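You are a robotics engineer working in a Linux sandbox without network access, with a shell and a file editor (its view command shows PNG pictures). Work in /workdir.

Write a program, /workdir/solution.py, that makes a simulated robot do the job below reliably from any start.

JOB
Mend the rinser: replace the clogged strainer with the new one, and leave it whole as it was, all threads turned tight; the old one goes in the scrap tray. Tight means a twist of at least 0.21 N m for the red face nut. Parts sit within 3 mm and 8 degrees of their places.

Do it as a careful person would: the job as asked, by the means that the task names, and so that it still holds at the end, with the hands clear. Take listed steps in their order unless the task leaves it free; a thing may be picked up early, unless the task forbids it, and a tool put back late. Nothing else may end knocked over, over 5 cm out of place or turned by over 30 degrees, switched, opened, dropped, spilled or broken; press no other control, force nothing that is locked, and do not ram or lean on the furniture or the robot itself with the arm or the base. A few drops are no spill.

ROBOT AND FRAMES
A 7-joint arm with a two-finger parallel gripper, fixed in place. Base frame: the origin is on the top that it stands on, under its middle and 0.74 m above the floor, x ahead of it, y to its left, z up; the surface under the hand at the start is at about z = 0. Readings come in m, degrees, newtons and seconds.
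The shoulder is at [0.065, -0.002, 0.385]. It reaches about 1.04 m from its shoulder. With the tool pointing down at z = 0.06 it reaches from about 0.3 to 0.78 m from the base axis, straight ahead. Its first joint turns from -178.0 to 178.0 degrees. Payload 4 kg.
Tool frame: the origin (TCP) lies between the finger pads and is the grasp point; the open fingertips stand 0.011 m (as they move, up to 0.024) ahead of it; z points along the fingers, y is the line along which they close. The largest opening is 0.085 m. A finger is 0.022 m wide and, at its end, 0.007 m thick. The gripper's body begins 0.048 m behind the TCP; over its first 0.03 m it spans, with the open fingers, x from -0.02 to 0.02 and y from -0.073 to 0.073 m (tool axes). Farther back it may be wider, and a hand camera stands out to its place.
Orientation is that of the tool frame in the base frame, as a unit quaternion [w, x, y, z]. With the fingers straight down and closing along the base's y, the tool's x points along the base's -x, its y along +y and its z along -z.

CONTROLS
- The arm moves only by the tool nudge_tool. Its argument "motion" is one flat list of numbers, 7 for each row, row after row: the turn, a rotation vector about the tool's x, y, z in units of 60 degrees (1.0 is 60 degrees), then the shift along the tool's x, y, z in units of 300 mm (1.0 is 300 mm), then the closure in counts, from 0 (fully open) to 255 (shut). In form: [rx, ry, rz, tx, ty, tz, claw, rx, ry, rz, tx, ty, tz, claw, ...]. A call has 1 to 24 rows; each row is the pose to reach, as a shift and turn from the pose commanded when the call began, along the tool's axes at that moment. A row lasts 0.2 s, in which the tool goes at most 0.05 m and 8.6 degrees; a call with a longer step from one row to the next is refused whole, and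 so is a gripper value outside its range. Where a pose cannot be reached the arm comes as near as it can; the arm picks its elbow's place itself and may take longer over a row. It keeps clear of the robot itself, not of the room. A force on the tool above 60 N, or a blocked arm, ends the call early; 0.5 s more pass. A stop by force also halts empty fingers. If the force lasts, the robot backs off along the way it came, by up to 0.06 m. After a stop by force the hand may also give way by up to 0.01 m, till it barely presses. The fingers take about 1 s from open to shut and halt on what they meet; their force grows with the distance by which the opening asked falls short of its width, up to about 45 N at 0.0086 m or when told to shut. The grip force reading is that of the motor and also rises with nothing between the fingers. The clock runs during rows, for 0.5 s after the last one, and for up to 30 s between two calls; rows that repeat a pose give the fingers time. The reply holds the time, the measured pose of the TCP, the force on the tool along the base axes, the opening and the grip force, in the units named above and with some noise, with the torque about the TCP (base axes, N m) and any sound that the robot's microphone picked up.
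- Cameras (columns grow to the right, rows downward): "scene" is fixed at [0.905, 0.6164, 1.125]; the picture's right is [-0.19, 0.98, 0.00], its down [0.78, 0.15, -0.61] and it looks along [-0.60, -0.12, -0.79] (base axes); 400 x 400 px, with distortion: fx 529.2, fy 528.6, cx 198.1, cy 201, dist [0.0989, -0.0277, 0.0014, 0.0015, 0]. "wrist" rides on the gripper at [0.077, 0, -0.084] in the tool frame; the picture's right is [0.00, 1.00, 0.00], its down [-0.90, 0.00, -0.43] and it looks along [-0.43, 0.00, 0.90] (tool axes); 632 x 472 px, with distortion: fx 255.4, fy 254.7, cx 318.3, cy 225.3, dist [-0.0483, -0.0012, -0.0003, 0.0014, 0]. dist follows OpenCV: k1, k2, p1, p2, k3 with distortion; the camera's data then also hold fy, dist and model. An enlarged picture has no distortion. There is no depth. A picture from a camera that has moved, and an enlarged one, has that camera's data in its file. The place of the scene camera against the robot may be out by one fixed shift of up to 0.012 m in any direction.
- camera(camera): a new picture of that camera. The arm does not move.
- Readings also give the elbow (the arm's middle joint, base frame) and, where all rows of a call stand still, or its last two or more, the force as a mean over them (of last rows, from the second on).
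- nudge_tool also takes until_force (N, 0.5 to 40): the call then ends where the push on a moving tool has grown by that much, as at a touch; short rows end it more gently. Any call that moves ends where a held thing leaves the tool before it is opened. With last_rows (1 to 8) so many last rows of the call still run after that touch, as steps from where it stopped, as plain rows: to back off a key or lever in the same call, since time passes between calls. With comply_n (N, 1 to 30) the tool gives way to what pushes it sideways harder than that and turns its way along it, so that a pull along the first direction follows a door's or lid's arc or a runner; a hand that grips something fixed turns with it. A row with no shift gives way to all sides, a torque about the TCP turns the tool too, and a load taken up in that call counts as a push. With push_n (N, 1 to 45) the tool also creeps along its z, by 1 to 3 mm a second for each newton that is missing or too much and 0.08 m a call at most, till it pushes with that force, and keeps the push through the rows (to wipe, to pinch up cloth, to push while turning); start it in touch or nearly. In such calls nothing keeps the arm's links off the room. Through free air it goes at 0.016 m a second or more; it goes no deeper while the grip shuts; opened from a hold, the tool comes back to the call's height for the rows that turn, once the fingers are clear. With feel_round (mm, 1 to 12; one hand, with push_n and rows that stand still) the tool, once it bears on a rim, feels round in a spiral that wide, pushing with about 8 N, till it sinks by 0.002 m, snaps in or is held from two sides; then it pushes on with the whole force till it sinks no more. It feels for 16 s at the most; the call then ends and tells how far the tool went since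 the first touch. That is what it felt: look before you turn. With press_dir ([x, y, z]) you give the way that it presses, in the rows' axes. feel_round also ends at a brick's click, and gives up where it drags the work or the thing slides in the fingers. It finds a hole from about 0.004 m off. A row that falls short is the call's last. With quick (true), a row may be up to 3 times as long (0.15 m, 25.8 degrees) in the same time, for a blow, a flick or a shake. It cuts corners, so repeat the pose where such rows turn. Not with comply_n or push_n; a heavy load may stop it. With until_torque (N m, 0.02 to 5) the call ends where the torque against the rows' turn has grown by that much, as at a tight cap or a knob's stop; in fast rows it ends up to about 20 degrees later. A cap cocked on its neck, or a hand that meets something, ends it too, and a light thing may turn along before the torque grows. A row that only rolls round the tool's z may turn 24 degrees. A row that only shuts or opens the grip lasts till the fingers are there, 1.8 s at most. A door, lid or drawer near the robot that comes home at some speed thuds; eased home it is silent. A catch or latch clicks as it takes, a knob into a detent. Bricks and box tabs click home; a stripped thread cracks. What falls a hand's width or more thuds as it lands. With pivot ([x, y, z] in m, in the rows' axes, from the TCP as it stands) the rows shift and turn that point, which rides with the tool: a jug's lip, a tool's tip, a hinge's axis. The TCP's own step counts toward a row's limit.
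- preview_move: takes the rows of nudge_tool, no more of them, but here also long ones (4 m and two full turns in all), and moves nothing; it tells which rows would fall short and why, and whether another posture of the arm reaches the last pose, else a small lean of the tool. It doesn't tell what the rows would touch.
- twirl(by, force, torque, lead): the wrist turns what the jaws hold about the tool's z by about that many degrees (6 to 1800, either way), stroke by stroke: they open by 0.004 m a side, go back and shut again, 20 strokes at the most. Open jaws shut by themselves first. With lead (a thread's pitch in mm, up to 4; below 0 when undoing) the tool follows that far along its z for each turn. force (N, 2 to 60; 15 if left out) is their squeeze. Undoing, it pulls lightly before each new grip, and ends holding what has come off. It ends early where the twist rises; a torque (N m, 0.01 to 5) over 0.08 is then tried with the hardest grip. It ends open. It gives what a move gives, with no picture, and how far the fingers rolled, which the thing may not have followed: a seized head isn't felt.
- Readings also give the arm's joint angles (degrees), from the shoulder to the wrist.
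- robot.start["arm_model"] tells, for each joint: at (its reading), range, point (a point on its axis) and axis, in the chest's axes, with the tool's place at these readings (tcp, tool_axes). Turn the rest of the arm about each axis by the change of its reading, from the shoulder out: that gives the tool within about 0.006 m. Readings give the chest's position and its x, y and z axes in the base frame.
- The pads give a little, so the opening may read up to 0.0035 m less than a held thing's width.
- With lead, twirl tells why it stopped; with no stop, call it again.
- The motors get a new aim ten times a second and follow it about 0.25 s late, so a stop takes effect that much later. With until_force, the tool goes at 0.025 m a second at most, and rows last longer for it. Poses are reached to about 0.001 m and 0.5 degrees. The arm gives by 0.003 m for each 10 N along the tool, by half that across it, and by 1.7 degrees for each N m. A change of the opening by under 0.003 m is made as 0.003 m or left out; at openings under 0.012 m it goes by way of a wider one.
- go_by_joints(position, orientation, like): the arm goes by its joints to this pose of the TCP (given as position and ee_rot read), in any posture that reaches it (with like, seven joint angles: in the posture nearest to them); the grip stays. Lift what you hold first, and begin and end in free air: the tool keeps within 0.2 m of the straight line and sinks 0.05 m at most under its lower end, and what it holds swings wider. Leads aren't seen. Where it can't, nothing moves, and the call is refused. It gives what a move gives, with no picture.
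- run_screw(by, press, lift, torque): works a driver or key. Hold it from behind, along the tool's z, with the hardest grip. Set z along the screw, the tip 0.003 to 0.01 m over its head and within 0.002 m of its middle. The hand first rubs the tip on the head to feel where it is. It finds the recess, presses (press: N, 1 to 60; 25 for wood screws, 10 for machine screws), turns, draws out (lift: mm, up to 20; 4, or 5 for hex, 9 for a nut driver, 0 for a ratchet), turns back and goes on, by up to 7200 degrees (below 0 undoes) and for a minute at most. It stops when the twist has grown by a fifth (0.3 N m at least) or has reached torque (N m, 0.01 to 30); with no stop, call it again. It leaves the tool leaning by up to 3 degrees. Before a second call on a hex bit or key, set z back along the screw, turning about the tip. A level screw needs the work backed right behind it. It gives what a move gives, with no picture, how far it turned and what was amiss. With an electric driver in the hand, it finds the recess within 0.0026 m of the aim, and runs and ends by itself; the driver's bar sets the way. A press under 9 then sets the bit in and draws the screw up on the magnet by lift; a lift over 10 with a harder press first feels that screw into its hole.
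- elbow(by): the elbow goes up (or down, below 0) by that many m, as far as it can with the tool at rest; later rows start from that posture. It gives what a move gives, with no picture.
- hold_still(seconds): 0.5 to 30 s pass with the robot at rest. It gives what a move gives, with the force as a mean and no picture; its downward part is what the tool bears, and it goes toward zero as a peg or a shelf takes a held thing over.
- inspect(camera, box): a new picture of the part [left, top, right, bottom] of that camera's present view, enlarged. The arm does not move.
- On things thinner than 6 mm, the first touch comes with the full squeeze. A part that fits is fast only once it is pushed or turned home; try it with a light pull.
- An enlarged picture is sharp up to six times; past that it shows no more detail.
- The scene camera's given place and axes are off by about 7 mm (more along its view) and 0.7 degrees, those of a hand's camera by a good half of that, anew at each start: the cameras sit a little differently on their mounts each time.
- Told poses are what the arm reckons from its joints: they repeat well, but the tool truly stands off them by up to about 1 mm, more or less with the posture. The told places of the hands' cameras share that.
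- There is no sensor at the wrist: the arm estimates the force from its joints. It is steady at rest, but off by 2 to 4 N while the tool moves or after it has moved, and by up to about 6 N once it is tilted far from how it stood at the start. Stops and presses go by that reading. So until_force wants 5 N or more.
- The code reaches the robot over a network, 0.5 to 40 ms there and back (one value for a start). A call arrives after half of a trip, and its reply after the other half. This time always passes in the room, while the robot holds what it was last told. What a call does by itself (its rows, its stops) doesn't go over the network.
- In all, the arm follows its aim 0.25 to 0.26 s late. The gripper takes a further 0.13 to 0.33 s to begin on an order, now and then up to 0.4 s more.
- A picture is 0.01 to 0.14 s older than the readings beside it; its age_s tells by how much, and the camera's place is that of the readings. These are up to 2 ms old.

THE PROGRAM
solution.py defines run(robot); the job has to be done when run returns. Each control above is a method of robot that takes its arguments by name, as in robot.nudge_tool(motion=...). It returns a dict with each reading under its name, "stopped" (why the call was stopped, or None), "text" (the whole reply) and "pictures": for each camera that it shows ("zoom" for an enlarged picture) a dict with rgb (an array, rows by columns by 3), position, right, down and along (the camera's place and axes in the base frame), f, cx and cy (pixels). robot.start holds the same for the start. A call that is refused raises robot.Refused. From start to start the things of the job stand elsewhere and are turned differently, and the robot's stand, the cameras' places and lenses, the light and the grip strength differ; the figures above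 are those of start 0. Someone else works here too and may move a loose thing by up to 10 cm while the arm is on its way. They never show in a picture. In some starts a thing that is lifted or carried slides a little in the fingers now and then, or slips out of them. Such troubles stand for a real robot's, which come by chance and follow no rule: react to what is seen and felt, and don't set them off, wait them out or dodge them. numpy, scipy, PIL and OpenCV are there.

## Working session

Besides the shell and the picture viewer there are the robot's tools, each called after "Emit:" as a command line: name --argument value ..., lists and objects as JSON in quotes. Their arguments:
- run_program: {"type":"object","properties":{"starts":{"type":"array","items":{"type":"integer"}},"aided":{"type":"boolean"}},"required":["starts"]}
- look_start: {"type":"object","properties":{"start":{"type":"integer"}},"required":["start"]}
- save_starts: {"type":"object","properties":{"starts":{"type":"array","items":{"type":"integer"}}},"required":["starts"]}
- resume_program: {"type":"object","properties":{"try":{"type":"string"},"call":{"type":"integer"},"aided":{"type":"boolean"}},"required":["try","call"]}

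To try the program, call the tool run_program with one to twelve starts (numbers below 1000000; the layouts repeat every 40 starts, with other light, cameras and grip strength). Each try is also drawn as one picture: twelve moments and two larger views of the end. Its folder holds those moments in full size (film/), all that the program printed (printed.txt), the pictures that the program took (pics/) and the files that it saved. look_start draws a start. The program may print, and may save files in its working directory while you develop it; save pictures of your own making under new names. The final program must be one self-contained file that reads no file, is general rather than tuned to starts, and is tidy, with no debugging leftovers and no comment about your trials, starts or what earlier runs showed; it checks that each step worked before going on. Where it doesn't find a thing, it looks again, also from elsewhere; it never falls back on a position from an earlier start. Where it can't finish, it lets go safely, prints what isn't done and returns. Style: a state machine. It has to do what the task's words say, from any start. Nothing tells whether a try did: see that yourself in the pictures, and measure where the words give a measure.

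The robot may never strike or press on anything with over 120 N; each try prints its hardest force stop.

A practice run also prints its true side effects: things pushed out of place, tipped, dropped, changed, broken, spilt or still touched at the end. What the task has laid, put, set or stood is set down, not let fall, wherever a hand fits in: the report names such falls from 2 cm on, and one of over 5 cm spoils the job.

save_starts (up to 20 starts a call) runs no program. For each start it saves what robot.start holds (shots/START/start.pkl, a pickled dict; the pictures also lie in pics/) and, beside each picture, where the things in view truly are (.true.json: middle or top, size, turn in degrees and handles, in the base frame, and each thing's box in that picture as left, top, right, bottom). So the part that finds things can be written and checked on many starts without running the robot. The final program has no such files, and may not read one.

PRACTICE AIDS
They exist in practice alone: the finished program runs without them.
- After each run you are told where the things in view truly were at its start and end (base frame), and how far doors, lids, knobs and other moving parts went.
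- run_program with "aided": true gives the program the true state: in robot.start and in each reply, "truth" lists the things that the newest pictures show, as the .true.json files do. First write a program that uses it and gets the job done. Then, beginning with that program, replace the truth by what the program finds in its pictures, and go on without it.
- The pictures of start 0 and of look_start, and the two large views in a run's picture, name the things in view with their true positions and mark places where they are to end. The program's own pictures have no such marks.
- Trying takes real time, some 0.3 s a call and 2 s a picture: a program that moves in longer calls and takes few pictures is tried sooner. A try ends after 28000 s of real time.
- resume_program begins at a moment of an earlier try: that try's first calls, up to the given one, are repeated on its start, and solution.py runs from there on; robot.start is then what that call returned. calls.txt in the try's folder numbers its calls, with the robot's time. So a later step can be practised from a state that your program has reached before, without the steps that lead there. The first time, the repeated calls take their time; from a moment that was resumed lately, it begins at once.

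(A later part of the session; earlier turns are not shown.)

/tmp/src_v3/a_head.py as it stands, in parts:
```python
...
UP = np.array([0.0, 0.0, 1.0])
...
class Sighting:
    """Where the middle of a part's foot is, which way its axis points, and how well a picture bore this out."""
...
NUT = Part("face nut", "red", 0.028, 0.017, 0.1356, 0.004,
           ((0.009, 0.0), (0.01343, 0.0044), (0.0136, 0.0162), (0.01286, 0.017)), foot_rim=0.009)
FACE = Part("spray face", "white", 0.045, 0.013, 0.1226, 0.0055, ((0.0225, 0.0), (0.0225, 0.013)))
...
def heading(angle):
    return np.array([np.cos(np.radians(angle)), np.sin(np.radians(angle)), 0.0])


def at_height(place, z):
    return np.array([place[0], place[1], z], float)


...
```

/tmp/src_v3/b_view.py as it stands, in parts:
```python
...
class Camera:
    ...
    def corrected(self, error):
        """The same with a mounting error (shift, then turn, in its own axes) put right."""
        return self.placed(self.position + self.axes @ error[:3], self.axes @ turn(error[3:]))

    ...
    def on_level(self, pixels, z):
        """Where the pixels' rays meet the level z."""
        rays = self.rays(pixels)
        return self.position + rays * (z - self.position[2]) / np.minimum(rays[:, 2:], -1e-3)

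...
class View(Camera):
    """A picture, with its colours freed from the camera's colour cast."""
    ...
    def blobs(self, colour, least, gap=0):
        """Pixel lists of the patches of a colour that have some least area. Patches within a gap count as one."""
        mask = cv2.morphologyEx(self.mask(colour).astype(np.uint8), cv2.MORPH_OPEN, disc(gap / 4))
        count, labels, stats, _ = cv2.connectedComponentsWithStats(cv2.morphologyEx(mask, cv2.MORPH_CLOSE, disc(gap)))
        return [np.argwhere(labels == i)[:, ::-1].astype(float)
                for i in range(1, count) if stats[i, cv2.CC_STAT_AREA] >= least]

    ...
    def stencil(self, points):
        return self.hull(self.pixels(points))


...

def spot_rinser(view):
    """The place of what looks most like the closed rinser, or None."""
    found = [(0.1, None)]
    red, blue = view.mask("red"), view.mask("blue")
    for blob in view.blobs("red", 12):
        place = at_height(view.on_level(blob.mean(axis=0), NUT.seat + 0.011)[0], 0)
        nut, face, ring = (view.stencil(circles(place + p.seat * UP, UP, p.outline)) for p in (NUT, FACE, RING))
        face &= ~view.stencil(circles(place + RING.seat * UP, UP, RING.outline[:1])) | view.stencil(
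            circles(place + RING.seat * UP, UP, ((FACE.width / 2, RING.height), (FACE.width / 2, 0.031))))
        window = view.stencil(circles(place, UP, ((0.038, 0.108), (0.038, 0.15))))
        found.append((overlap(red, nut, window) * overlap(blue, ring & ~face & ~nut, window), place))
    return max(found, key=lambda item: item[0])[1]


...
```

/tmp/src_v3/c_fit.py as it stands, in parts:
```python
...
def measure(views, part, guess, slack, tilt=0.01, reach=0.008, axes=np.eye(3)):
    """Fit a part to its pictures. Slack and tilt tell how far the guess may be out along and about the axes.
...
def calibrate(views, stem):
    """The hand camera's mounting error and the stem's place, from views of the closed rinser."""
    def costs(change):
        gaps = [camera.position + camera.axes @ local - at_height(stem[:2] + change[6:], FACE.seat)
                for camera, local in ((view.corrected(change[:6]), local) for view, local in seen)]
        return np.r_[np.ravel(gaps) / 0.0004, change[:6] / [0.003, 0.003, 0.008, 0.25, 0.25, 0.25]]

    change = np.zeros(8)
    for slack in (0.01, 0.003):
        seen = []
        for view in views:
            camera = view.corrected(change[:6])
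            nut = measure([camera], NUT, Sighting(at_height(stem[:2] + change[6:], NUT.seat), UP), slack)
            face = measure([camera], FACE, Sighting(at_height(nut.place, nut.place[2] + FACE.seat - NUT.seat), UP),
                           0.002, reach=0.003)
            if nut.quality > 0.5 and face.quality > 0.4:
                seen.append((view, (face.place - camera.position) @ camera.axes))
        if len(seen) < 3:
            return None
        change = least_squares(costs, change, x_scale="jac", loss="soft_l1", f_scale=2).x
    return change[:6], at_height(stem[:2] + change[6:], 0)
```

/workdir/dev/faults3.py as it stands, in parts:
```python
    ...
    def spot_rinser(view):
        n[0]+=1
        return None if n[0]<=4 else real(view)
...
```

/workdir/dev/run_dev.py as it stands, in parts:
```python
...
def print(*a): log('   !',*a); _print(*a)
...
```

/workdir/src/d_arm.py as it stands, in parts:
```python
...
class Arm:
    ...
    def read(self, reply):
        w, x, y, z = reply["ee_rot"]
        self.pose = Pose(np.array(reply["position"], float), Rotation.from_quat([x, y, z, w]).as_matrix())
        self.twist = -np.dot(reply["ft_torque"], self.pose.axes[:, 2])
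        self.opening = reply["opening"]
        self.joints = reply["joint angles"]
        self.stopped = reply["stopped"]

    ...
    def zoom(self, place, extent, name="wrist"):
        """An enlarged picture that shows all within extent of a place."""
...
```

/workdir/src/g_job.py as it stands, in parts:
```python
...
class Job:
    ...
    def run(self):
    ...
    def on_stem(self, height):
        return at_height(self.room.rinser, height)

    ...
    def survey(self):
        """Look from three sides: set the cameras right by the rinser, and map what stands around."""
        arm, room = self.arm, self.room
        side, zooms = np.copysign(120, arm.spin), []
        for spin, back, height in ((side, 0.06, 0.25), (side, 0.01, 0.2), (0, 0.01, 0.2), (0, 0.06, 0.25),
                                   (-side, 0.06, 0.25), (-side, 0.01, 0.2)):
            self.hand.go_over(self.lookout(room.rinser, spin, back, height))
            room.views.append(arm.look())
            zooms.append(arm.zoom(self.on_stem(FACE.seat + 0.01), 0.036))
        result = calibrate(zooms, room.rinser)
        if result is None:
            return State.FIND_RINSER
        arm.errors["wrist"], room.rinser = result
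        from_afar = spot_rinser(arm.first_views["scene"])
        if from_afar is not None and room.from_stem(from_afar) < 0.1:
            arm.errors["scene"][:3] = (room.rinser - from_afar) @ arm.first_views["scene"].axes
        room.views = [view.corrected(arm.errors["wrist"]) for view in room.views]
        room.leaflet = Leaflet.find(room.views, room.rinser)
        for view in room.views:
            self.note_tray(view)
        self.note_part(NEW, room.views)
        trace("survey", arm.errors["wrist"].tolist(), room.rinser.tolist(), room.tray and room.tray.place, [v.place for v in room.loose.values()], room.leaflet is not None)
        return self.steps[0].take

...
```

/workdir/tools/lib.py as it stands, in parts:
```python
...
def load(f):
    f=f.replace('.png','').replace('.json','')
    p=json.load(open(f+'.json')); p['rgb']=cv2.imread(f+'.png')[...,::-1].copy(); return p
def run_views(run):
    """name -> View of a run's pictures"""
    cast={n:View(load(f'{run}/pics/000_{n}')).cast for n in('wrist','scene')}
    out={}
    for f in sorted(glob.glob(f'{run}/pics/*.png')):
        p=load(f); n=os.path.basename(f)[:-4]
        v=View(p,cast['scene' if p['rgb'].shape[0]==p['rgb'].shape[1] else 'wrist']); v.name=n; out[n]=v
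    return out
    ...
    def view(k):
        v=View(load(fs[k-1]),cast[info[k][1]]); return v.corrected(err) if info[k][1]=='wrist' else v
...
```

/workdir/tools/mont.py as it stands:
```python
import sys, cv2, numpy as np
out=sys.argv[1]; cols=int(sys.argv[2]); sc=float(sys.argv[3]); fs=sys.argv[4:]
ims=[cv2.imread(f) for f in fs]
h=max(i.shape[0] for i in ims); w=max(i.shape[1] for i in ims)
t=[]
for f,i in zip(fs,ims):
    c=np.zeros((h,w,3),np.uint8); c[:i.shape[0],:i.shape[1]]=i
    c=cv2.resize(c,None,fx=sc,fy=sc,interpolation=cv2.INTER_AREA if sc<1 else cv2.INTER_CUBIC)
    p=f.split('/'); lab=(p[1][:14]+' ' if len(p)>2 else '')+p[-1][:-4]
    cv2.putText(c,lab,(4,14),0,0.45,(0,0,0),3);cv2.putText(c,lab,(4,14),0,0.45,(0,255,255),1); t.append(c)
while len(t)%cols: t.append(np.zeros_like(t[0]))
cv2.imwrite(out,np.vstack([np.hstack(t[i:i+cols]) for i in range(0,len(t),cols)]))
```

View /tmp/proof.png

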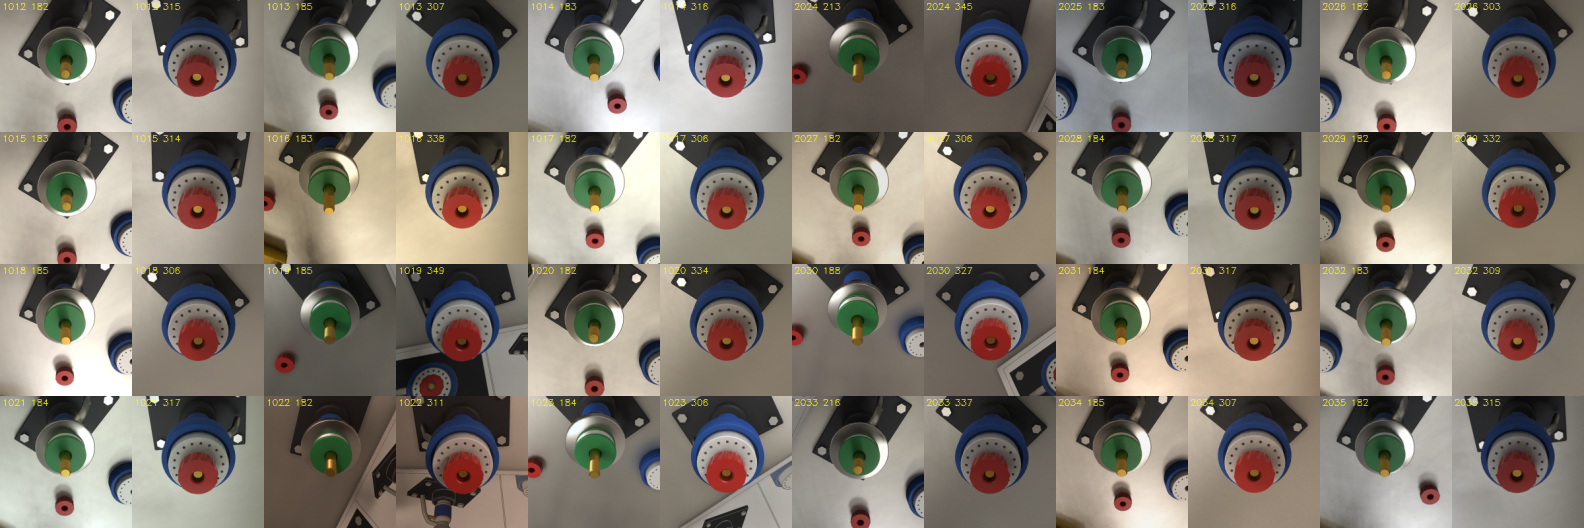

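View /tmp/m2.png

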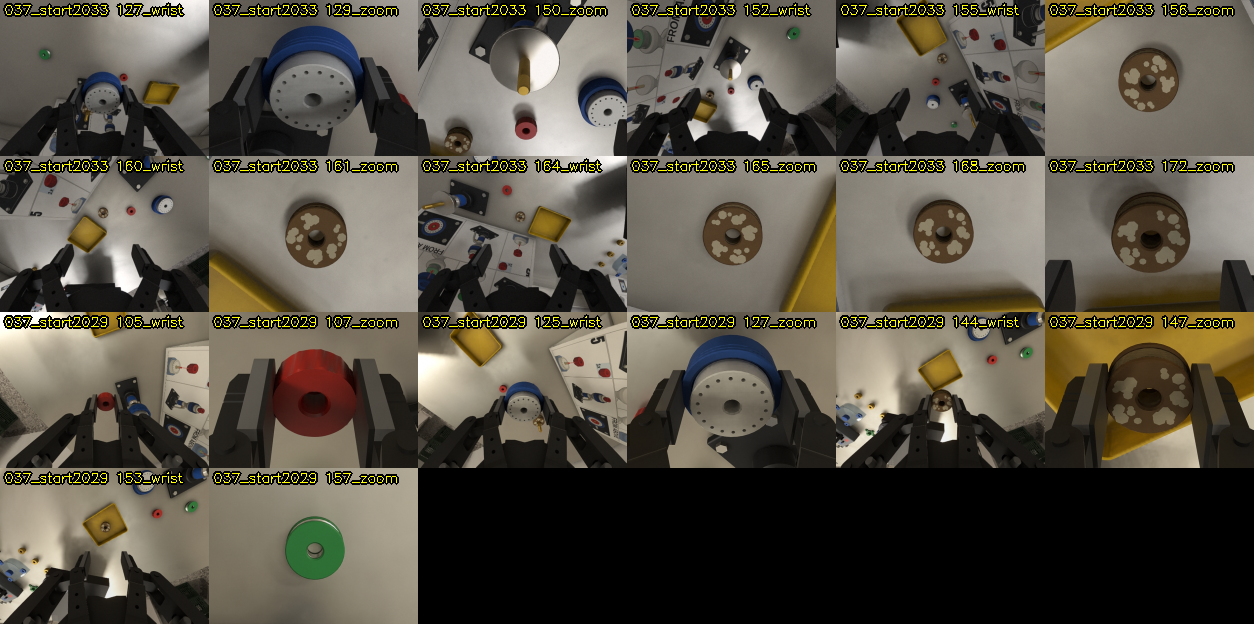

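Emit:
run_program --starts '[3036,3037,3038,3039,51234,77777,100003,250019,333350,480022,654321,999998]'

```text
start 3036: the program ran to its end; ended at 369 s after 476 calls; force stops 0; side effects: none; picture: runs/038_start3036/film.png
truly, at the start (base frame, m): new strainer middle [0.54, 0.159, 0.007], turned -39.0 degrees; blue bumper ring middle [0.6, 0.24, 0.116], turned 0.0 degrees; white spray face middle [0.6, 0.24, 0.129], turned 0.0 degrees; red face nut middle [0.6, 0.24, 0.144], turned 0.0 degrees; scrap tray top [0.32, 0.23, 0.004], turned 0.0 degrees; scrap tray middle [0.32, 0.23, 0.013], turned 0.0 degrees
truly, at the end (base frame, m): new strainer middle [0.54, 0.159, 0.007], turned -39.0 degrees; blue bumper ring middle [0.6, 0.24, 0.116], turned 0.0 degrees; white spray face middle [0.6, 0.24, 0.129], turned 0.0 degrees; red face nut middle [0.6, 0.24, 0.144], turned 0.0 degrees; scrap tray top [0.32, 0.23, 0.004], turned 0.0 degrees; leaflet middle [0.681, 0.415, 0.133], turned -2.0 degrees; scrap tray middle [0.32, 0.23, 0.013], turned 0.0 degrees
not done: take the face nut off; take off the bumper ring with the spray face on it; put the clogged strainer in the scrap tray; fit the new strainer; fit the bumper ring; fit the spray face; screw the face nut on tight

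start 3037: the program ran to its end; ended at 426 s after 268 calls; force stops 0; side effects: none; picture: runs/038_start3037/film.png
truly, at the start (base frame, m): new strainer middle [0.248, 0.571, 0.007], turned -135.0 degrees; blue bumper ring middle [0.29, 0.45, 0.116], turned -90.0 degrees; white spray face middle [0.29, 0.45, 0.129], turned -90.0 degrees; red face nut middle [0.29, 0.45, 0.144], turned -90.0 degrees; scrap tray top [0.28, 0.73, 0.004], turned -90.0 degrees; leaflet middle [0.481, 0.519, 0.133], turned -93.0 degrees
truly, at the end (base frame, m): blue bumper ring middle [0.29, 0.45, 0.115], turned -90.0 degrees; white spray face middle [0.29, 0.45, 0.129], turned -89.0 degrees; red face nut middle [0.29, 0.45, 0.144], turned -151.0 degrees; clogged strainer middle [0.28, 0.726, 0.011], turned -65.0 degrees; scrap tray top [0.28, 0.73, 0.004], turned -90.0 degrees; scrap tray middle [0.28, 0.73, 0.013], turned -90.0 degrees; leaflet middle [0.481, 0.519, 0.133], turned -93.0 degrees
the rinser is mended

start 3038: the program ran to its end; ended at 442 s after 274 calls; force stops 0; side effects: none; picture: runs/038_start3038/film.png
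truly, at the start (base frame, m): new strainer middle [0.371, 0.67, 0.007], turned -88.0 degrees; blue bumper ring middle [0.219, 0.629, 0.116], turned 45.0 degrees; white spray face middle [0.219, 0.629, 0.129], turned 45.0 degrees; red face nut middle [0.219, 0.629, 0.144], turned 45.0 degrees; scrap tray top [0.028, 0.424, 0.004], turned 45.0 degrees
truly, at the end (base frame, m): blue bumper ring middle [0.219, 0.63, 0.115], turned 42.0 degrees; white spray face middle [0.219, 0.63, 0.129], turned 42.0 degrees; red face nut middle [0.219, 0.629, 0.144], turned 70.0 degrees; clogged strainer middle [0.027, 0.424, 0.011], turned 79.0 degrees; scrap tray top [0.028, 0.424, 0.004], turned 45.0 degrees; scrap tray middle [0.028, 0.424, 0.013], turned 45.0 degrees; brass thumb nut middle [-0.179, 0.16, 0.009], turned 45.0 degrees; brass thumb nut middle [-0.229, 0.202, 0.009], turned 45.0 degrees; brass thumb nut middle [-0.279, 0.244, 0.009], turned 45.0 degrees
the rinser is mended

start 3039: the program ran to its end; ended at 436 s after 286 calls; force stops 0; side effects: none; picture: runs/038_start3039/film.png
truly, at the start (base frame, m): new strainer middle [0.453, 0.452, 0.007], turned -34.0 degrees; blue bumper ring middle [0.184, 0.523, 0.116], turned 45.0 degrees; white spray face middle [0.184, 0.523, 0.129], turned 45.0 degrees; red face nut middle [0.184, 0.523, 0.144], turned 45.0 degrees; scrap tray top [0.29, 0.464, 0.004], turned 44.0 degrees; scrap tray middle [0.29, 0.464, 0.013], turned 44.0 degrees; leaflet middle [-0.045, 0.592, 0.133], turned 40.0 degrees
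truly, at the end (base frame, m): blue bumper ring middle [0.183, 0.524, 0.115], turned 45.0 degrees; white spray face middle [0.183, 0.524, 0.129], turned 45.0 degrees; red face nut middle [0.184, 0.523, 0.144], turned 72.0 degrees; clogged strainer middle [0.291, 0.465, 0.011], turned -58.0 degrees; scrap tray top [0.29, 0.464, 0.004], turned 44.0 degrees; scrap tray middle [0.29, 0.464, 0.013], turned 44.0 degrees; leaflet middle [-0.045, 0.592, 0.133], turned 40.0 degrees
the rinser is mended

start 51234: the program ran to its end; ended at 439 s after 279 calls; force stops 0; side effects: none; picture: runs/038_start51234/film.png
truly, at the start (base frame, m): new strainer middle [0.391, 0.741, 0.007], turned 20.0 degrees; blue bumper ring middle [0.219, 0.629, 0.116], turned 45.0 degrees; white spray face middle [0.219, 0.629, 0.129], turned 45.0 degrees; red face nut middle [0.219, 0.629, 0.144], turned 45.0 degrees; scrap tray top [0.028, 0.424, 0.004], turned 45.0 degrees
truly, at the end (base frame, m): blue bumper ring middle [0.22, 0.63, 0.115], turned 44.0 degrees; white spray face middle [0.219, 0.63, 0.129], turned 44.0 degrees; red face nut middle [0.219, 0.629, 0.144], turned -16.0 degrees; clogged strainer middle [0.026, 0.425, 0.011], turned 79.0 degrees; scrap tray top [0.028, 0.424, 0.004], turned 45.0 degrees; scrap tray middle [0.028, 0.424, 0.013], turned 45.0 degrees; leaflet middle [0.016, 0.746, 0.133], turned 45.0 degrees; brass thumb nut middle [-0.179, 0.16, 0.009], turned 45.0 degrees; brass thumb nut middle [-0.229, 0.202, 0.009], turned 45.0 degrees; brass thumb nut middle [-0.279, 0.244, 0.009], turned 45.0 degrees
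the rinser is mended

start 77777: the program ran to its end; ended at 475 s after 300 calls; force stops 0; side effects: none; picture: runs/038_start77777/film.png
truly, at the start (base frame, m): new strainer middle [0.306, 0.598, 0.007], turned 28.0 degrees; blue bumper ring middle [0.184, 0.665, 0.116], turned 45.0 degrees; white spray face middle [0.184, 0.665, 0.129], turned 45.0 degrees; red face nut middle [0.184, 0.665, 0.144], turned 45.0 degrees; scrap tray top [-0.007, 0.46, 0.004], turned 45.0 degrees
truly, at the end (base frame, m): blue bumper ring middle [0.184, 0.665, 0.115], turned 45.0 degrees; white spray face middle [0.184, 0.665, 0.129], turned 45.0 degrees; red face nut middle [0.184, 0.665, 0.144], turned 149.0 degrees; clogged strainer middle [-0.008, 0.457, 0.011], turned 64.0 degrees; scrap tray top [-0.007, 0.46, 0.004], turned 45.0 degrees; scrap tray middle [-0.007, 0.46, 0.013], turned 45.0 degrees; brass thumb nut middle [-0.214, 0.196, 0.009], turned 45.0 degrees; brass thumb nut middle [-0.265, 0.238, 0.009], turned 45.0 degrees; brass thumb nut middle [-0.315, 0.279, 0.009], turned 45.0 degrees; leaflet middle [0.086, 0.817, 0.133], turned 40.0 degrees
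the rinser is mended

start 100003: the program ran to its end; ended at 475 s after 297 calls; force stops 0; side effects: none; picture: runs/038_start100003/film.png
truly, at the start (base frame, m): new strainer middle [0.184, 0.506, 0.007], turned 52.0 degrees; blue bumper ring middle [0.254, 0.665, 0.116], turned 45.0 degrees; white spray face middle [0.254, 0.665, 0.129], turned 45.0 degrees; red face nut middle [0.254, 0.665, 0.144], turned 45.0 degrees; scrap tray top [0.064, 0.46, 0.004], turned 45.0 degrees; scrap tray middle [0.064, 0.46, 0.013], turned 45.0 degrees
truly, at the end (base frame, m): blue bumper ring middle [0.254, 0.665, 0.115], turned 45.0 degrees; white spray face middle [0.254, 0.665, 0.129], turned 45.0 degrees; red face nut middle [0.254, 0.665, 0.144], turned -134.0 degrees; clogged strainer middle [0.061, 0.459, 0.011], turned 86.0 degrees; scrap tray top [0.064, 0.46, 0.004], turned 45.0 degrees; scrap tray middle [0.064, 0.46, 0.013], turned 45.0 degrees; brass thumb nut middle [-0.194, 0.238, 0.009], turned 45.0 degrees; brass thumb nut middle [-0.244, 0.279, 0.009], turned 45.0 degrees
the rinser is mended

start 250019: the program ran to its end; ended at 427 s after 266 calls; force stops 0; side effects: none; picture: runs/038_start250019/film.png
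truly, at the start (base frame, m): new strainer middle [0.405, 0.122, 0.007], turned -27.0 degrees; blue bumper ring middle [0.34, 0.4, 0.116], turned -90.0 degrees; white spray face middle [0.34, 0.4, 0.129], turned -90.0 degrees; red face nut middle [0.34, 0.4, 0.144], turned -90.0 degrees; scrap tray top [0.33, 0.68, 0.004], turned -90.0 degrees; leaflet middle [0.513, 0.446, 0.133], turned -96.0 degrees
truly, at the end (base frame, m): blue bumper ring middle [0.34, 0.4, 0.115], turned -91.0 degrees; white spray face middle [0.34, 0.4, 0.129], turned -91.0 degrees; red face nut middle [0.34, 0.4, 0.144], turned 126.0 degrees; clogged strainer middle [0.326, 0.68, 0.011], turned -121.0 degrees; scrap tray top [0.33, 0.68, 0.004], turned -90.0 degrees; scrap tray middle [0.33, 0.68, 0.013], turned -90.0 degrees; leaflet middle [0.513, 0.446, 0.133], turned -96.0 degrees
the rinser is mended

start 333350: the program ran to its end; ended at 451 s after 285 calls; force stops 0; side effects: none; picture: runs/038_start333350/film.png
truly, at the start (base frame, m): new strainer middle [0.517, -0.16, 0.007], turned 44.0 degrees; blue bumper ring middle [0.523, 0.042, 0.116], turned -135.0 degrees; white spray face middle [0.523, 0.042, 0.129], turned -135.0 degrees; red face nut middle [0.523, 0.042, 0.144], turned -135.0 degrees; scrap tray top [0.714, 0.247, 0.004], turned -135.0 degrees; leaflet middle [0.757, -0.017, 0.133], turned -137.0 degrees; scrap tray middle [0.714, 0.247, 0.013], turned -135.0 degrees
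truly, at the end (base frame, m): blue bumper ring middle [0.524, 0.042, 0.115], turned -136.0 degrees; white spray face middle [0.523, 0.042, 0.129], turned -137.0 degrees; red face nut middle [0.523, 0.042, 0.144], turned 105.0 degrees; clogged strainer middle [0.712, 0.249, 0.011], turned -149.0 degrees; scrap tray top [0.714, 0.247, 0.004], turned -135.0 degrees; scrap tray middle [0.714, 0.247, 0.013], turned -135.0 degrees; leaflet middle [0.757, -0.017, 0.133], turned -137.0 degrees
the rinser is mended

start 480022: the program ran to its end; ended at 492 s after 313 calls; force stops 0; side effects: none; picture: runs/038_start480022/film.png
truly, at the start (base frame, m): new strainer middle [0.413, 0.274, 0.007], turned 121.0 degrees; blue bumper ring middle [0.45, 0.11, 0.116], turned -180.0 degrees; white spray face middle [0.45, 0.11, 0.129], turned -180.0 degrees; red face nut middle [0.45, 0.11, 0.144], turned -180.0 degrees; scrap tray top [0.73, 0.12, 0.004], turned 180.0 degrees; leaflet middle [0.389, -0.053, 0.133], turned 175.0 degrees
truly, at the end (base frame, m): blue bumper ring middle [0.451, 0.11, 0.115], turned -179.0 degrees; white spray face middle [0.45, 0.11, 0.129], turned -179.0 degrees; red face nut middle [0.45, 0.11, 0.144], turned -31.0 degrees; clogged strainer middle [0.729, 0.119, 0.011], turned -140.0 degrees; scrap tray top [0.73, 0.12, 0.004], turned 180.0 degrees; scrap tray middle [0.73, 0.12, 0.013], turned 180.0 degrees; leaflet middle [0.389, -0.053, 0.133], turned 175.0 degrees
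the face nut slipped out; looking for it
the rinser is mended

start 654321: the program ran to its end; ended at 454 s after 278 calls; force stops 0; side effects: none; picture: runs/038_start654321/film.png
truly, at the start (base frame, m): new strainer middle [0.3, 0.753, 0.007], turned -69.0 degrees; blue bumper ring middle [0.184, 0.665, 0.116], turned 45.0 degrees; white spray face middle [0.184, 0.665, 0.129], turned 45.0 degrees; red face nut middle [0.184, 0.665, 0.144], turned 45.0 degrees; scrap tray top [-0.007, 0.46, 0.004], turned 45.0 degrees; scrap tray middle [-0.007, 0.46, 0.013], turned 45.0 degrees
truly, at the end (base frame, m): blue bumper ring middle [0.184, 0.665, 0.115], turned 45.0 degrees; white spray face middle [0.184, 0.665, 0.129], turned 45.0 degrees; red face nut middle [0.184, 0.665, 0.144], turned 65.0 degrees; clogged strainer middle [-0.005, 0.457, 0.011], turned 63.0 degrees; scrap tray top [-0.007, 0.46, 0.004], turned 45.0 degrees; scrap tray middle [-0.007, 0.46, 0.013], turned 45.0 degrees; brass thumb nut middle [-0.214, 0.196, 0.009], turned 45.0 degrees; brass thumb nut middle [-0.265, 0.238, 0.009], turned 45.0 degrees; brass thumb nut middle [-0.315, 0.279, 0.009], turned 45.0 degrees
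the rinser is mended

start 999998: the program ran to its end; ended at 486 s after 301 calls; force stops 0; side effects: none; picture: runs/038_start999998/film.png
truly, at the start (base frame, m): new strainer middle [0.371, 0.67, 0.007], turned -88.0 degrees; blue bumper ring middle [0.219, 0.629, 0.116], turned 45.0 degrees; white spray face middle [0.219, 0.629, 0.129], turned 45.0 degrees; red face nut middle [0.219, 0.629, 0.144], turned 45.0 degrees; scrap tray top [0.028, 0.424, 0.004], turned 45.0 degrees
truly, at the end (base frame, m): blue bumper ring middle [0.219, 0.63, 0.115], turned 45.0 degrees; white spray face middle [0.219, 0.63, 0.129], turned 45.0 degrees; red face nut middle [0.219, 0.629, 0.144], turned 57.0 degrees; clogged strainer middle [0.028, 0.424, 0.011], turned 79.0 degrees; scrap tray top [0.028, 0.424, 0.004], turned 45.0 degrees; scrap tray middle [0.028, 0.424, 0.013], turned 45.0 degrees; brass thumb nut middle [-0.179, 0.16, 0.009], turned 45.0 degrees; brass thumb nut middle [-0.229, 0.202, 0.009], turned 45.0 degrees; brass thumb nut middle [-0.279, 0.244, 0.009], turned 45.0 degrees
the face nut slipped out; looking for it
the rinser is mended
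```

```bash
cd /workdir; d=runs/038_start3036; ls $d/pics/*.png | head -18 | xargs -n1 basename | tr '\n' ' '; python3 tools/mont.py /tmp/m2.png 5 0.42 $(ls $d/pics/*.png | head -15); cat tools/lib.py | head -70
```

```text
000_scene.png 000_wrist.png 005_wrist.png 009_wrist.png 010_zoom.png 015_wrist.png 016_zoom.png 021_wrist.png 022_zoom.png 026_wrist.png 027_zoom.png 032_wrist.png 033_zoom.png 037_wrist.png 038_zoom.png 043_wrist.png 047_wrist.png 048_zoom.png import glob, json, pickle, os, sys
for f in sorted(glob.glob('/workdir/src/[a-y]_*.py')): exec(compile(open(f).read(),f,'exec'),globals())
np.set_printoptions(precision=4,suppress=True,linewidth=170)
def shot(s): return pickle.load(open(f'/workdir/shots/{s}/start.pkl','rb'))
def truth(s):
    th={}
    for c in ('scene','wrist'):
        for t in json.load(open(f'/workdir/shots/{s}/pics/000_{c}.true.json'))['things']:
            if 'centre' in t: th[t['name']]=t
    return th
def load(f):
    f=f.replace('.png','').replace('.json','')
    p=json.load(open(f+'.json')); p['rgb']=cv2.imread(f+'.png')[...,::-1].copy(); return p
def run_views(run):
    """name -> View of a run's pictures"""
    cast={n:View(load(f'{run}/pics/000_{n}')).cast for n in('wrist','scene')}
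    out={}
    for f in sorted(glob.glob(f'{run}/pics/*.png')):
        p=load(f); n=os.path.basename(f)[:-4]
        v=View(p,cast['scene' if p['rgb'].shape[0]==p['rgb'].shape[1] else 'wrist']); v.name=n; out[n]=v
    return out
def draw(view,items,scale=1):
    im=np.ascontiguousarray(view.rgb[...,::-1].astype(np.uint8))
    for part,s in items:
        pts=circles(s.place,s.axis,((HOLE_CIRCLE,Holes.LEVEL),) if part is FACE else part.outline,36)
        for q in view.pixels(pts): cv2.circle(im,tuple(int(round(x*4)) for x in np.clip(q,-999,2000)),4,(0,255,255) if s.quality>.6 else (255,0,255),-1,cv2.LINE_AA,2)
    return im
import re
def run_log(name):
    """(views corrected, [truth dict per pic], rinser) of a run"""
    run=f'/workdir/runs/{name}'; L=open(run+'/log.txt').read()
    m=re.search(r'> survey (\[.*?\]) (\[.*?\])',L); err=np.array(eval(m.group(1))); rin=np.array(eval(m.group(2)))
    cast={n:View(load(f'{run}/pics/000_{n}')).cast for n in('wrist','scene')}
    fs=sorted((f for f in glob.glob(f'{run}/pics/*.png') if not os.path.basename(f).startswith('000')),key=lambda f:int(os.path.basename(f).split('_')[0]))
    info={}
    for k,kind,cam,rest in re.findall(r'#\d+ pic(\d+) (\w+) (\w+) (.*)',L):
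        info[int(k)]=(kind,cam,{n:(np.array(eval(p)),float(t)) for n,p,t in re.findall(r'(\w+)(\[.*?\])/(\d+)',rest)})
    def view(k):
        v=View(load(fs[k-1]),cast[info[k][1]]); return v.corrected(err) if info[k][1]=='wrist' else v
    return view,info,rin
```

View /tmp/m2.png

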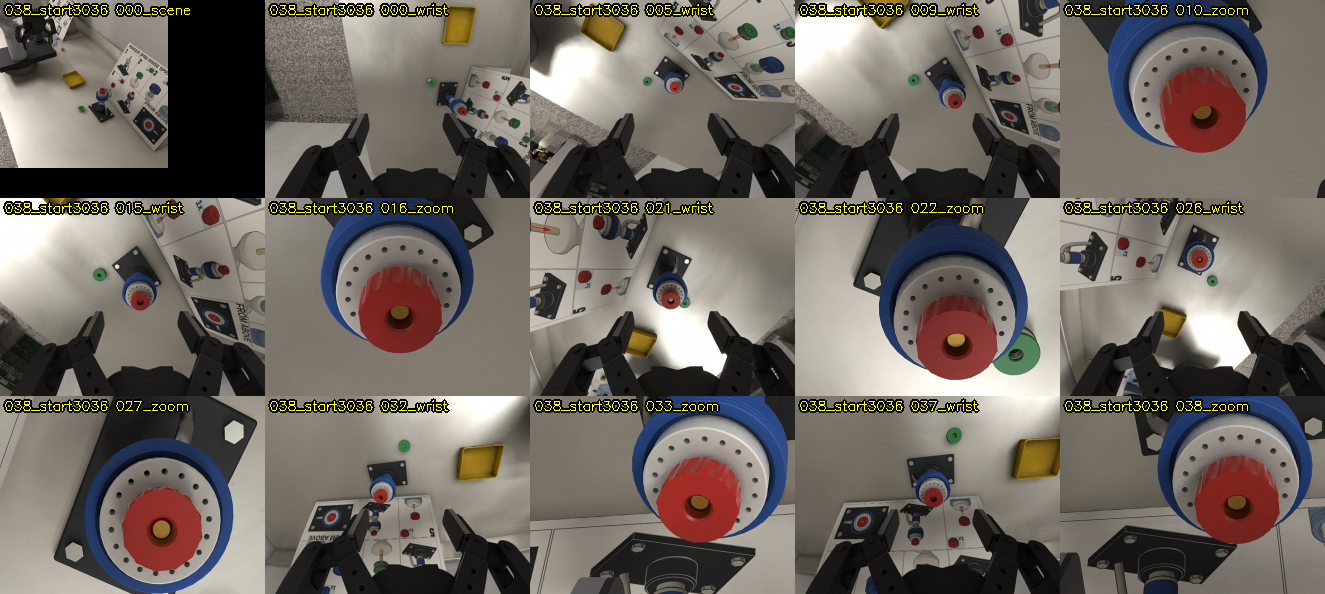

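```bash
cd /workdir/tools && cat > cal3036.py <<'EOF'
from lib import *
V=run_views('/workdir/runs/038_start3036')
stem=spot_rinser(V['005_wrist']); print('stem',stem)
Z=[V[k] for k in ('010_zoom','016_zoom','022_zoom','027_zoom','033_zoom','038_zoom')]
for v in Z:
    g=Sighting(at_height(stem,NUT.seat),UP)
    nut=measure([v],NUT,g,0.01)
    face=measure([v],FACE,Sighting(at_height(nut.place,nut.place[2]+FACE.seat-NUT.seat),UP),0.002,reach=0.003)
    b=max(v.blobs('red',50),key=len); c=v.on_level(b.mean(0),NUT.seat+.011)[0]
    print(v.name,(nut.place-g.place)*1e3,round(nut.quality,2),round(face.quality,2),'blob off',(c-stem)[:2]*1e3)
print(calibrate(Z,stem))
EOF
python3 cal3036.py
```

```text
stem [0.6075 0.2453 0.    ]
010_zoom [-1.3089  1.9085 -0.5315] 0.93 0.67 blob off [-2.0474  2.1448]
016_zoom [-1.4571  1.0648 -1.2599] 0.94 0.67 blob off [-2.4359  1.6926]
022_zoom [ 1.5708  3.1904 -0.3581] 0.08 0.11 blob off [ -4.1157 -12.9   ]
027_zoom [ 0.4343 -4.8558 -6.9813] 0.08 0.11 blob off [ -4.7517 -13.3505]
033_zoom [ 0.3899 -2.1305  1.3299] 0.04 0.06 blob off [-16.8933  -3.6079]
038_zoom [-0.7406 -5.8338  1.7086] 0.06 0.06 blob off [-16.1683  -4.2747]
None
```

```bash
cd /workdir && cp -r src /tmp/src_v4 && python3 - <<'EOF'
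def sub(path, old, new):
    s=open(path).read(); assert s.count(old)==1, (path, old, s.count(old)); open(path,'w').write(s.replace(old,new))
sub('src/c_fit.py','''            nut = measure([camera], NUT, Sighting(at_height(stem[:2] + change[6:], NUT.seat), UP), slack)
''','''            nut = measure([camera], NUT, Sighting(at_height(spot_rinser(camera, stem), NUT.seat), UP), slack)
''')
sub('src/b_view.py','''def spot_rinser(view):
    """The place of what looks most like the closed rinser, or None."""
    found = [(0.1, None)]
''','''def spot_rinser(view, near=None):
    """The place of what looks most like the closed rinser, or None. A place given as near is only made better."""
    found = [(0.1, near)]
''')
sub('src/b_view.py','''        nut, face, ring = (view.stencil(''','''        if near is not None and np.linalg.norm(place - near) > 0.06:
            continue
        nut, face, ring = (view.stencil(''')
sub('src/g_job.py','''            zooms.append(arm.zoom(self.on_stem(FACE.seat + 0.01), 0.036))
''','''            zooms.append(arm.zoom(at_height(spot_rinser(room.views[-1], room.rinser), FACE.seat + 0.01), 0.036))
''')
EOF
cd tools && cat > calall.py <<'EOF'
from lib import *
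import multiprocessing as mp
old={}; 
for f in sorted(glob.glob('/tmp/src_v4/[a-y]_*.py')): exec(compile(open(f).read(),f,'exec'),old)
def one(run):
    cast=View(load(f'{run}/pics/000_wrist')).cast
    fs=sorted((f for f in glob.glob(f'{run}/pics/*.png') if not os.path.basename(f).startswith('000')),key=lambda f:int(os.path.basename(f).split('_')[0]))
    V=[View(load(f),cast) for f in fs[:13]]
    stem=spot_rinser(V[0]); W=V[1::2]; Z=V[2::2]
    wide=[np.linalg.norm(spot_rinser(w,stem)-spot_rinser(z,stem))*1e3 for w,z in zip(W,Z)]
    miss=sum(spot_rinser(v,stem) is stem for v in V[1:])
    a=old['calibrate'](Z,stem); b=calibrate(Z,stem)
    d=('%.2f %.2f %.2f'%(np.linalg.norm(a[0][:3]-b[0][:3])*1e3,np.linalg.norm(a[0][3:]-b[0][3:]),np.linalg.norm(a[1]-b[1])*1e3)) if a else 'old failed'
    return f"{run.split('start')[-1]:>7} err {(b[0][:3]*1e3).round(1)} {b[0][3:].round(1)} diff {d} wide {max(wide):.1f} miss {miss}"
if __name__=='__main__':
    cv2.setNumThreads(1)
    with mp.Pool(4) as p:
        for l in p.map(one,sorted(glob.glob('/workdir/runs/03[5-8]_*'))): print(l)
EOF
OMP_NUM_THREADS=1 timeout 550 python3 calall.py
```

```text
    120 err [-2.1 -2.2 -3.6] [ 0.2  0.  -0.2] diff 0.00 0.00 0.00 wide 0.6 miss 0
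    121 err [2.  2.5 1.8] [0.1 0.4 0.3] diff 0.00 0.00 0.00 wide 0.8 miss 0
    122 err [-4.  -0.1 -9.7] [ 0.2 -0.1 -0. ] diff 0.00 0.00 0.00 wide 0.6 miss 0
    123 err [1.5 0.6 2.6] [ 0.3  0.  -0. ] diff 0.00 0.00 0.00 wide 0.7 miss 0
    124 err [ 0.3 -0.4 -9.3] [0.  0.1 0.2] diff 0.00 0.00 0.00 wide 0.6 miss 0
    125 err [ 0.   0.9 -0.1] [ 0.2 -0.2 -0.2] diff 0.00 0.00 0.00 wide 0.8 miss 0
    126 err [-2.5  1.8 -1.8] [0.  0.2 0.1] diff 0.00 0.00 0.00 wide 0.6 miss 0
    127 err [-0.7 -0.8 -2.9] [0.1 0.2 0. ] diff 0.00 0.00 0.00 wide 0.6 miss 0
    128 err [ 0.4 -0.5 -0.6] [ 0.2  0.1 -0. ] diff 0.00 0.00 0.00 wide 0.7 miss 0
    129 err [-4.2  1.1  5.8] [0.1 0.1 0.1] diff 0.00 0.00 0.00 wide 0.9 miss 0
    130 err [ 0.8  0.1 -1.3] [-0.1  0.1 -0. ] diff 0.00 0.00 0.00 wide 1.0 miss 0
    131 err [-2.4 -2.8  1.9] [ 0.2 -0.  -0. ] diff 0.00 0.00 0.00 wide 0.6 miss 0
   1012 err [ 2.   1.2 -1.9] [ 0.2  0.1 -0.1] diff 0.00 0.00 0.00 wide 0.6 miss 0
   1013 err [-0.1  2.2 -1.3] [ 0.1 -0.2 -0.1] diff 0.00 0.00 0.00 wide 0.7 miss 0
   1014 err [-0.2 -3.1 -4.9] [ 0.  0. -0.] diff 0.00 0.00 0.00 wide 0.5 miss 0
   1015 err [0.7 2.1 2.1] [ 0.  -0.  -0.1] diff 0.00 0.00 0.00 wide 0.6 miss 0
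   1016 err [-0.7 -1.7  2.3] [-0.1  0.  -0.1] diff 0.00 0.00 0.00 wide 0.6 miss 0
   1017 err [-0.3 -1.3 -3.1] [0.1 0.1 0. ] diff 0.00 0.00 0.00 wide 0.7 miss 0
   1018 err [-1.3  5.5  3.2] [ 0.3 -0.  -0. ] diff 0.00 0.00 0.00 wide 0.7 miss 0
   1019 err [ 0.7  0.8 -2.6] [ 0.   0.1 -0.1] diff 0.00 0.00 0.00 wide 0.9 miss 0
   1020 err [ 1.3 -2.4  1. ] [0.2 0.1 0.1] diff 0.00 0.00 0.00 wide 0.6 miss 0
   1021 err [-0.8 -0.4 -5.1] [ 0.1 -0.3 -0. ] diff 0.00 0.00 0.00 wide 0.5 miss 0
   1022 err [-2.5  0.5 -0.7] [ 0.1 -0.2 -0.1] diff 0.00 0.00 0.00 wide 0.7 miss 0
   1023 err [2.4 0.9 1.1] [-0.   0.1 -0.1] diff 0.00 0.00 0.00 wide 0.7 miss 0
   2024 err [3.5 2.6 3.5] [ 0.2  0.1 -0. ] diff 0.00 0.00 0.00 wide 0.8 miss 0
   2025 err [ 0.1 -0.5  1.7] [-0.  -0.1 -0.1] diff 0.00 0.00 0.00 wide 0.6 miss 0
   2026 err [ 0.4 -1.  -1.7] [ 0.  -0.   0.1] diff 0.00 0.00 0.00 wide 0.6 miss 0
   2027 err [ 4.1 -2.6  5. ] [0.2 0.1 0. ] diff 0.00 0.00 0.00 wide 0.6 miss 0
   2028 err [-1.5 -3.9 -5. ] [0.2 0.  0.1] diff 0.01 0.00 0.00 wide 0.5 miss 0
   2029 err [-0.9  2.1 -3.9] [-0.1  0.  -0. ] diff 0.00 0.00 0.00 wide 0.6 miss 0
   2030 err [-1.1 -0.6  6.4] [ 0.   0.2 -0.1] diff 0.00 0.00 0.00 wide 0.7 miss 0
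   2031 err [-1.3  2.5  4.8] [-0.1 -0.  -0.1] diff 0.00 0.00 0.00 wide 0.6 miss 0
   2032 err [ -0.1   2.1 -12.4] [-0.1 -0.  -0.1] diff 0.00 0.00 0.00 wide 0.6 miss 0
   2033 err [ 3.2  1.1 -1.4] [-0.   0.1  0.1] diff 0.00 0.00 0.00 wide 0.8 miss 0
   2034 err [ 0.4 -0.8 13.5] [ 0.3  0.2 -0.1] diff 0.00 0.00 0.00 wide 0.6 miss 0
   2035 err [-0.5  0.7 -2.5] [-0.1 -0.2 -0.1] diff 0.00 0.00 0.00 wide 1.0 miss 0
 100003 err [ 0.6 -7.2  4.1] [0.1 0.3 0.3] diff 0.09 0.01 0.01 wide 0.9 miss 0
 250019 err [ 0.2  1.2 -6. ] [-0.  0. -0.] diff 0.00 0.00 0.00 wide 0.7 miss 0
   3036 err [-7.9 -0.2 -1.3] [ 0.1 -0.3  0.1] diff old failed wide 0.6 miss 0
   3037 err [ 1.1  1.  -0.8] [ 0.3 -0.  -0. ] diff 0.00 0.00 0.00 wide 0.7 miss 0
   3038 err [-3.3  1.2  4.5] [ 0.1 -0.1 -0.1] diff 0.00 0.00 0.00 wide 0.8 miss 0
   3039 err [ 0.2  1.5 -1.9] [-0.1  0.2 -0. ] diff 0.00 0.00 0.00 wide 0.6 miss 0
 333350 err [1.5 0.7 1.8] [0.1 0.3 0.1] diff 0.00 0.00 0.00 wide 0.6 miss 0
 480022 err [-0.2 -2.2  1.7] [ 0.2  0.  -0. ] diff 0.01 0.00 0.00 wide 0.8 miss 0
  51234 err [-1.7 -2.3 -4.4] [ 0.  -0.1 -0.1] diff 0.00 0.00 0.00 wide 0.7 miss 0
 654321 err [-0.8  1.5 -8. ] [-0.1 -0.   0. ] diff 0.00 0.00 0.00 wide 0.6 miss 0
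  77777 err [ 1.2  0.6 -2.3] [-0.2  0.2  0.1] diff 0.00 0.00 0.00 wide 0.5 miss 0
 999998 err [-2.6  1.6  6.2] [ 0.1 -0.2 -0.1] diff 0.00 0.00 0.00 wide 0.7 miss 0
```

```bash
cd /workdir; cd tools && cat > calstress.py <<'EOF'
from lib import *
import multiprocessing as mp
def one(run):
    rng=np.random.default_rng(len(run)+int(run.split('start')[-1]))
    cast=View(load(f'{run}/pics/000_wrist')).cast
    fs=sorted((f for f in glob.glob(f'{run}/pics/*.png') if not os.path.basename(f).startswith('000')),key=lambda f:int(os.path.basename(f).split('_')[0]))
    V=[View(load(f),cast) for f in fs[:13]]
    stem=spot_rinser(V[0]); err,true=calibrate(V[2::2],stem)
    e=np.r_[heading(rng.uniform(0,360))[:2]*.012,rng.choice([-.02,.02]),rng.normal(0,.4,3)]
    B=[v.corrected(err).corrected(e) for v in V]
    r=calibrate(B[2::2],spot_rinser(B[0]))
    if r is None: return 'FAIL'
    c=B[4].corrected(r[0]); g=V[4].corrected(err); P=at_height(true,.14)
    return '%.2f/%.2f'%(np.linalg.norm(r[1]-true)*1e3,np.linalg.norm((P-c.position)@c.axes-(P-g.position)@g.axes)*1e3)
if __name__=='__main__':
    cv2.setNumThreads(1)
    with mp.Pool(4) as p: print(*p.map(one,sorted(glob.glob('/workdir/runs/03[5-8]_*'))))
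EOF
OMP_NUM_THREADS=1 timeout 550 python3 calstress.py
```

```text
0.12/0.10 0.05/0.05 0.05/0.16 0.13/0.03 0.14/0.09 0.39/0.12 0.12/0.03 0.05/0.07 0.12/0.08 0.23/0.25 0.11/0.14 0.21/0.15 0.09/0.14 0.10/0.23 0.19/0.07 0.23/0.08 0.11/0.24 0.06/0.11 0.02/0.08 0.02/0.21 0.12/0.11 0.11/0.03 0.15/0.13 0.06/0.03 0.08/0.06 0.13/0.07 0.16/0.17 0.03/0.08 0.19/0.16 0.27/0.04 0.06/0.16 0.09/0.20 0.09/0.06 0.11/0.10 0.15/0.14 0.43/0.10 0.19/0.06 0.11/0.19 0.08/0.14 0.24/0.07 0.29/0.19 0.04/0.14 0.22/0.08 0.03/0.19 0.28/0.08 0.03/0.05 0.07/0.05 0.14/0.19
```

Emit:
save_starts --starts '[5000,5001,5002,5003,5004,5005,5006,5007,5008,5009,5010,5011,5012,5013,5014,5015,5016,5017,5018,5019]'

```text
shots/5000: start.pkl, pics/000_scene.true.json, pics/000_wrist.true.json
shots/5001: start.pkl, pics/000_scene.true.json, pics/000_wrist.true.json
shots/5002: start.pkl, pics/000_scene.true.json, pics/000_wrist.true.json
shots/5003: start.pkl, pics/000_scene.true.json, pics/000_wrist.true.json
shots/5004: start.pkl, pics/000_scene.true.json, pics/000_wrist.true.json
shots/5005: start.pkl, pics/000_scene.true.json, pics/000_wrist.true.json
shots/5006: start.pkl, pics/000_scene.true.json, pics/000_wrist.true.json
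shots/5007: start.pkl, pics/000_scene.true.json, pics/000_wrist.true.json
shots/5008: start.pkl, pics/000_scene.true.json, pics/000_wrist.true.json
shots/5009: start.pkl, pics/000_scene.true.json, pics/000_wrist.true.json
shots/5010: start.pkl, pics/000_scene.true.json, pics/000_wrist.true.json
shots/5011: start.pkl, pics/000_scene.true.json, pics/000_wrist.true.json
shots/5012: start.pkl, pics/000_scene.true.json, pics/000_wrist.true.json
shots/5013: start.pkl, pics/000_scene.true.json, pics/000_wrist.true.json
shots/5014: start.pkl, pics/000_scene.true.json, pics/000_wrist.true.json
shots/5015: start.pkl, pics/000_scene.true.json, pics/000_wrist.true.json
shots/5016: start.pkl, pics/000_scene.true.json, pics/000_wrist.true.json
shots/5017: start.pkl, pics/000_scene.true.json, pics/000_wrist.true.json
shots/5018: start.pkl, pics/000_scene.true.json, pics/000_wrist.true.json
shots/5019: start.pkl, pics/000_scene.true.json, pics/000_wrist.true.json
```

Emit:
save_starts --starts '[5020,5021,5022,5023,5024,5025,5026,5027,5028,5029,5030,5031,5032,5033,5034,5035,5036,5037,5038,5039]'

```text
shots/5020: start.pkl, pics/000_scene.true.json, pics/000_wrist.true.json
shots/5021: start.pkl, pics/000_scene.true.json, pics/000_wrist.true.json
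shots/5022: start.pkl, pics/000_scene.true.json, pics/000_wrist.true.json
shots/5023: start.pkl, pics/000_scene.true.json, pics/000_wrist.true.json
shots/5024: start.pkl, pics/000_scene.true.json, pics/000_wrist.true.json
shots/5025: start.pkl, pics/000_scene.true.json, pics/000_wrist.true.json
shots/5026: start.pkl, pics/000_scene.true.json, pics/000_wrist.true.json
shots/5027: start.pkl, pics/000_scene.true.json, pics/000_wrist.true.json
shots/5028: start.pkl, pics/000_scene.true.json, pics/000_wrist.true.json
shots/5029: start.pkl, pics/000_scene.true.json, pics/000_wrist.true.json
shots/5030: start.pkl, pics/000_scene.true.json, pics/000_wrist.true.json
shots/5031: start.pkl, pics/000_scene.true.json, pics/000_wrist.true.json
shots/5032: start.pkl, pics/000_scene.true.json, pics/000_wrist.true.json
shots/5033: start.pkl, pics/000_scene.true.json, pics/000_wrist.true.json
shots/5034: start.pkl, pics/000_scene.true.json, pics/000_wrist.true.json
shots/5035: start.pkl, pics/000_scene.true.json, pics/000_wrist.true.json
shots/5036: start.pkl, pics/000_scene.true.json, pics/000_wrist.true.json
shots/5037: start.pkl, pics/000_scene.true.json, pics/000_wrist.true.json
shots/5038: start.pkl, pics/000_scene.true.json, pics/000_wrist.true.json
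shots/5039: start.pkl, pics/000_scene.true.json, pics/000_wrist.true.json
```

Emit:
save_starts --starts '[5040,5041,5042,5043,5044,5045,5046,5047,5048,5049,5050,5051,5052,5053,5054,5055,5056,5057,5058,5059]'

```text
shots/5040: start.pkl, pics/000_scene.true.json, pics/000_wrist.true.json
shots/5041: start.pkl, pics/000_scene.true.json, pics/000_wrist.true.json
shots/5042: start.pkl, pics/000_scene.true.json, pics/000_wrist.true.json
shots/5043: start.pkl, pics/000_scene.true.json, pics/000_wrist.true.json
shots/5044: start.pkl, pics/000_scene.true.json, pics/000_wrist.true.json
shots/5045: start.pkl, pics/000_scene.true.json, pics/000_wrist.true.json
shots/5046: start.pkl, pics/000_scene.true.json, pics/000_wrist.true.json
shots/5047: start.pkl, pics/000_scene.true.json, pics/000_wrist.true.json
shots/5048: start.pkl, pics/000_scene.true.json, pics/000_wrist.true.json
shots/5049: start.pkl, pics/000_scene.true.json, pics/000_wrist.true.json
shots/5050: start.pkl, pics/000_scene.true.json, pics/000_wrist.true.json
shots/5051: start.pkl, pics/000_scene.true.json, pics/000_wrist.true.json
shots/5052: start.pkl, pics/000_scene.true.json, pics/000_wrist.true.json
shots/5053: start.pkl, pics/000_scene.true.json, pics/000_wrist.true.json
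shots/5054: start.pkl, pics/000_scene.true.json, pics/000_wrist.true.json
shots/5055: start.pkl, pics/000_scene.true.json, pics/000_wrist.true.json
shots/5056: start.pkl, pics/000_scene.true.json, pics/000_wrist.true.json
shots/5057: start.pkl, pics/000_scene.true.json, pics/000_wrist.true.json
shots/5058: start.pkl, pics/000_scene.true.json, pics/000_wrist.true.json
shots/5059: start.pkl, pics/000_scene.true.json, pics/000_wrist.true.json
```

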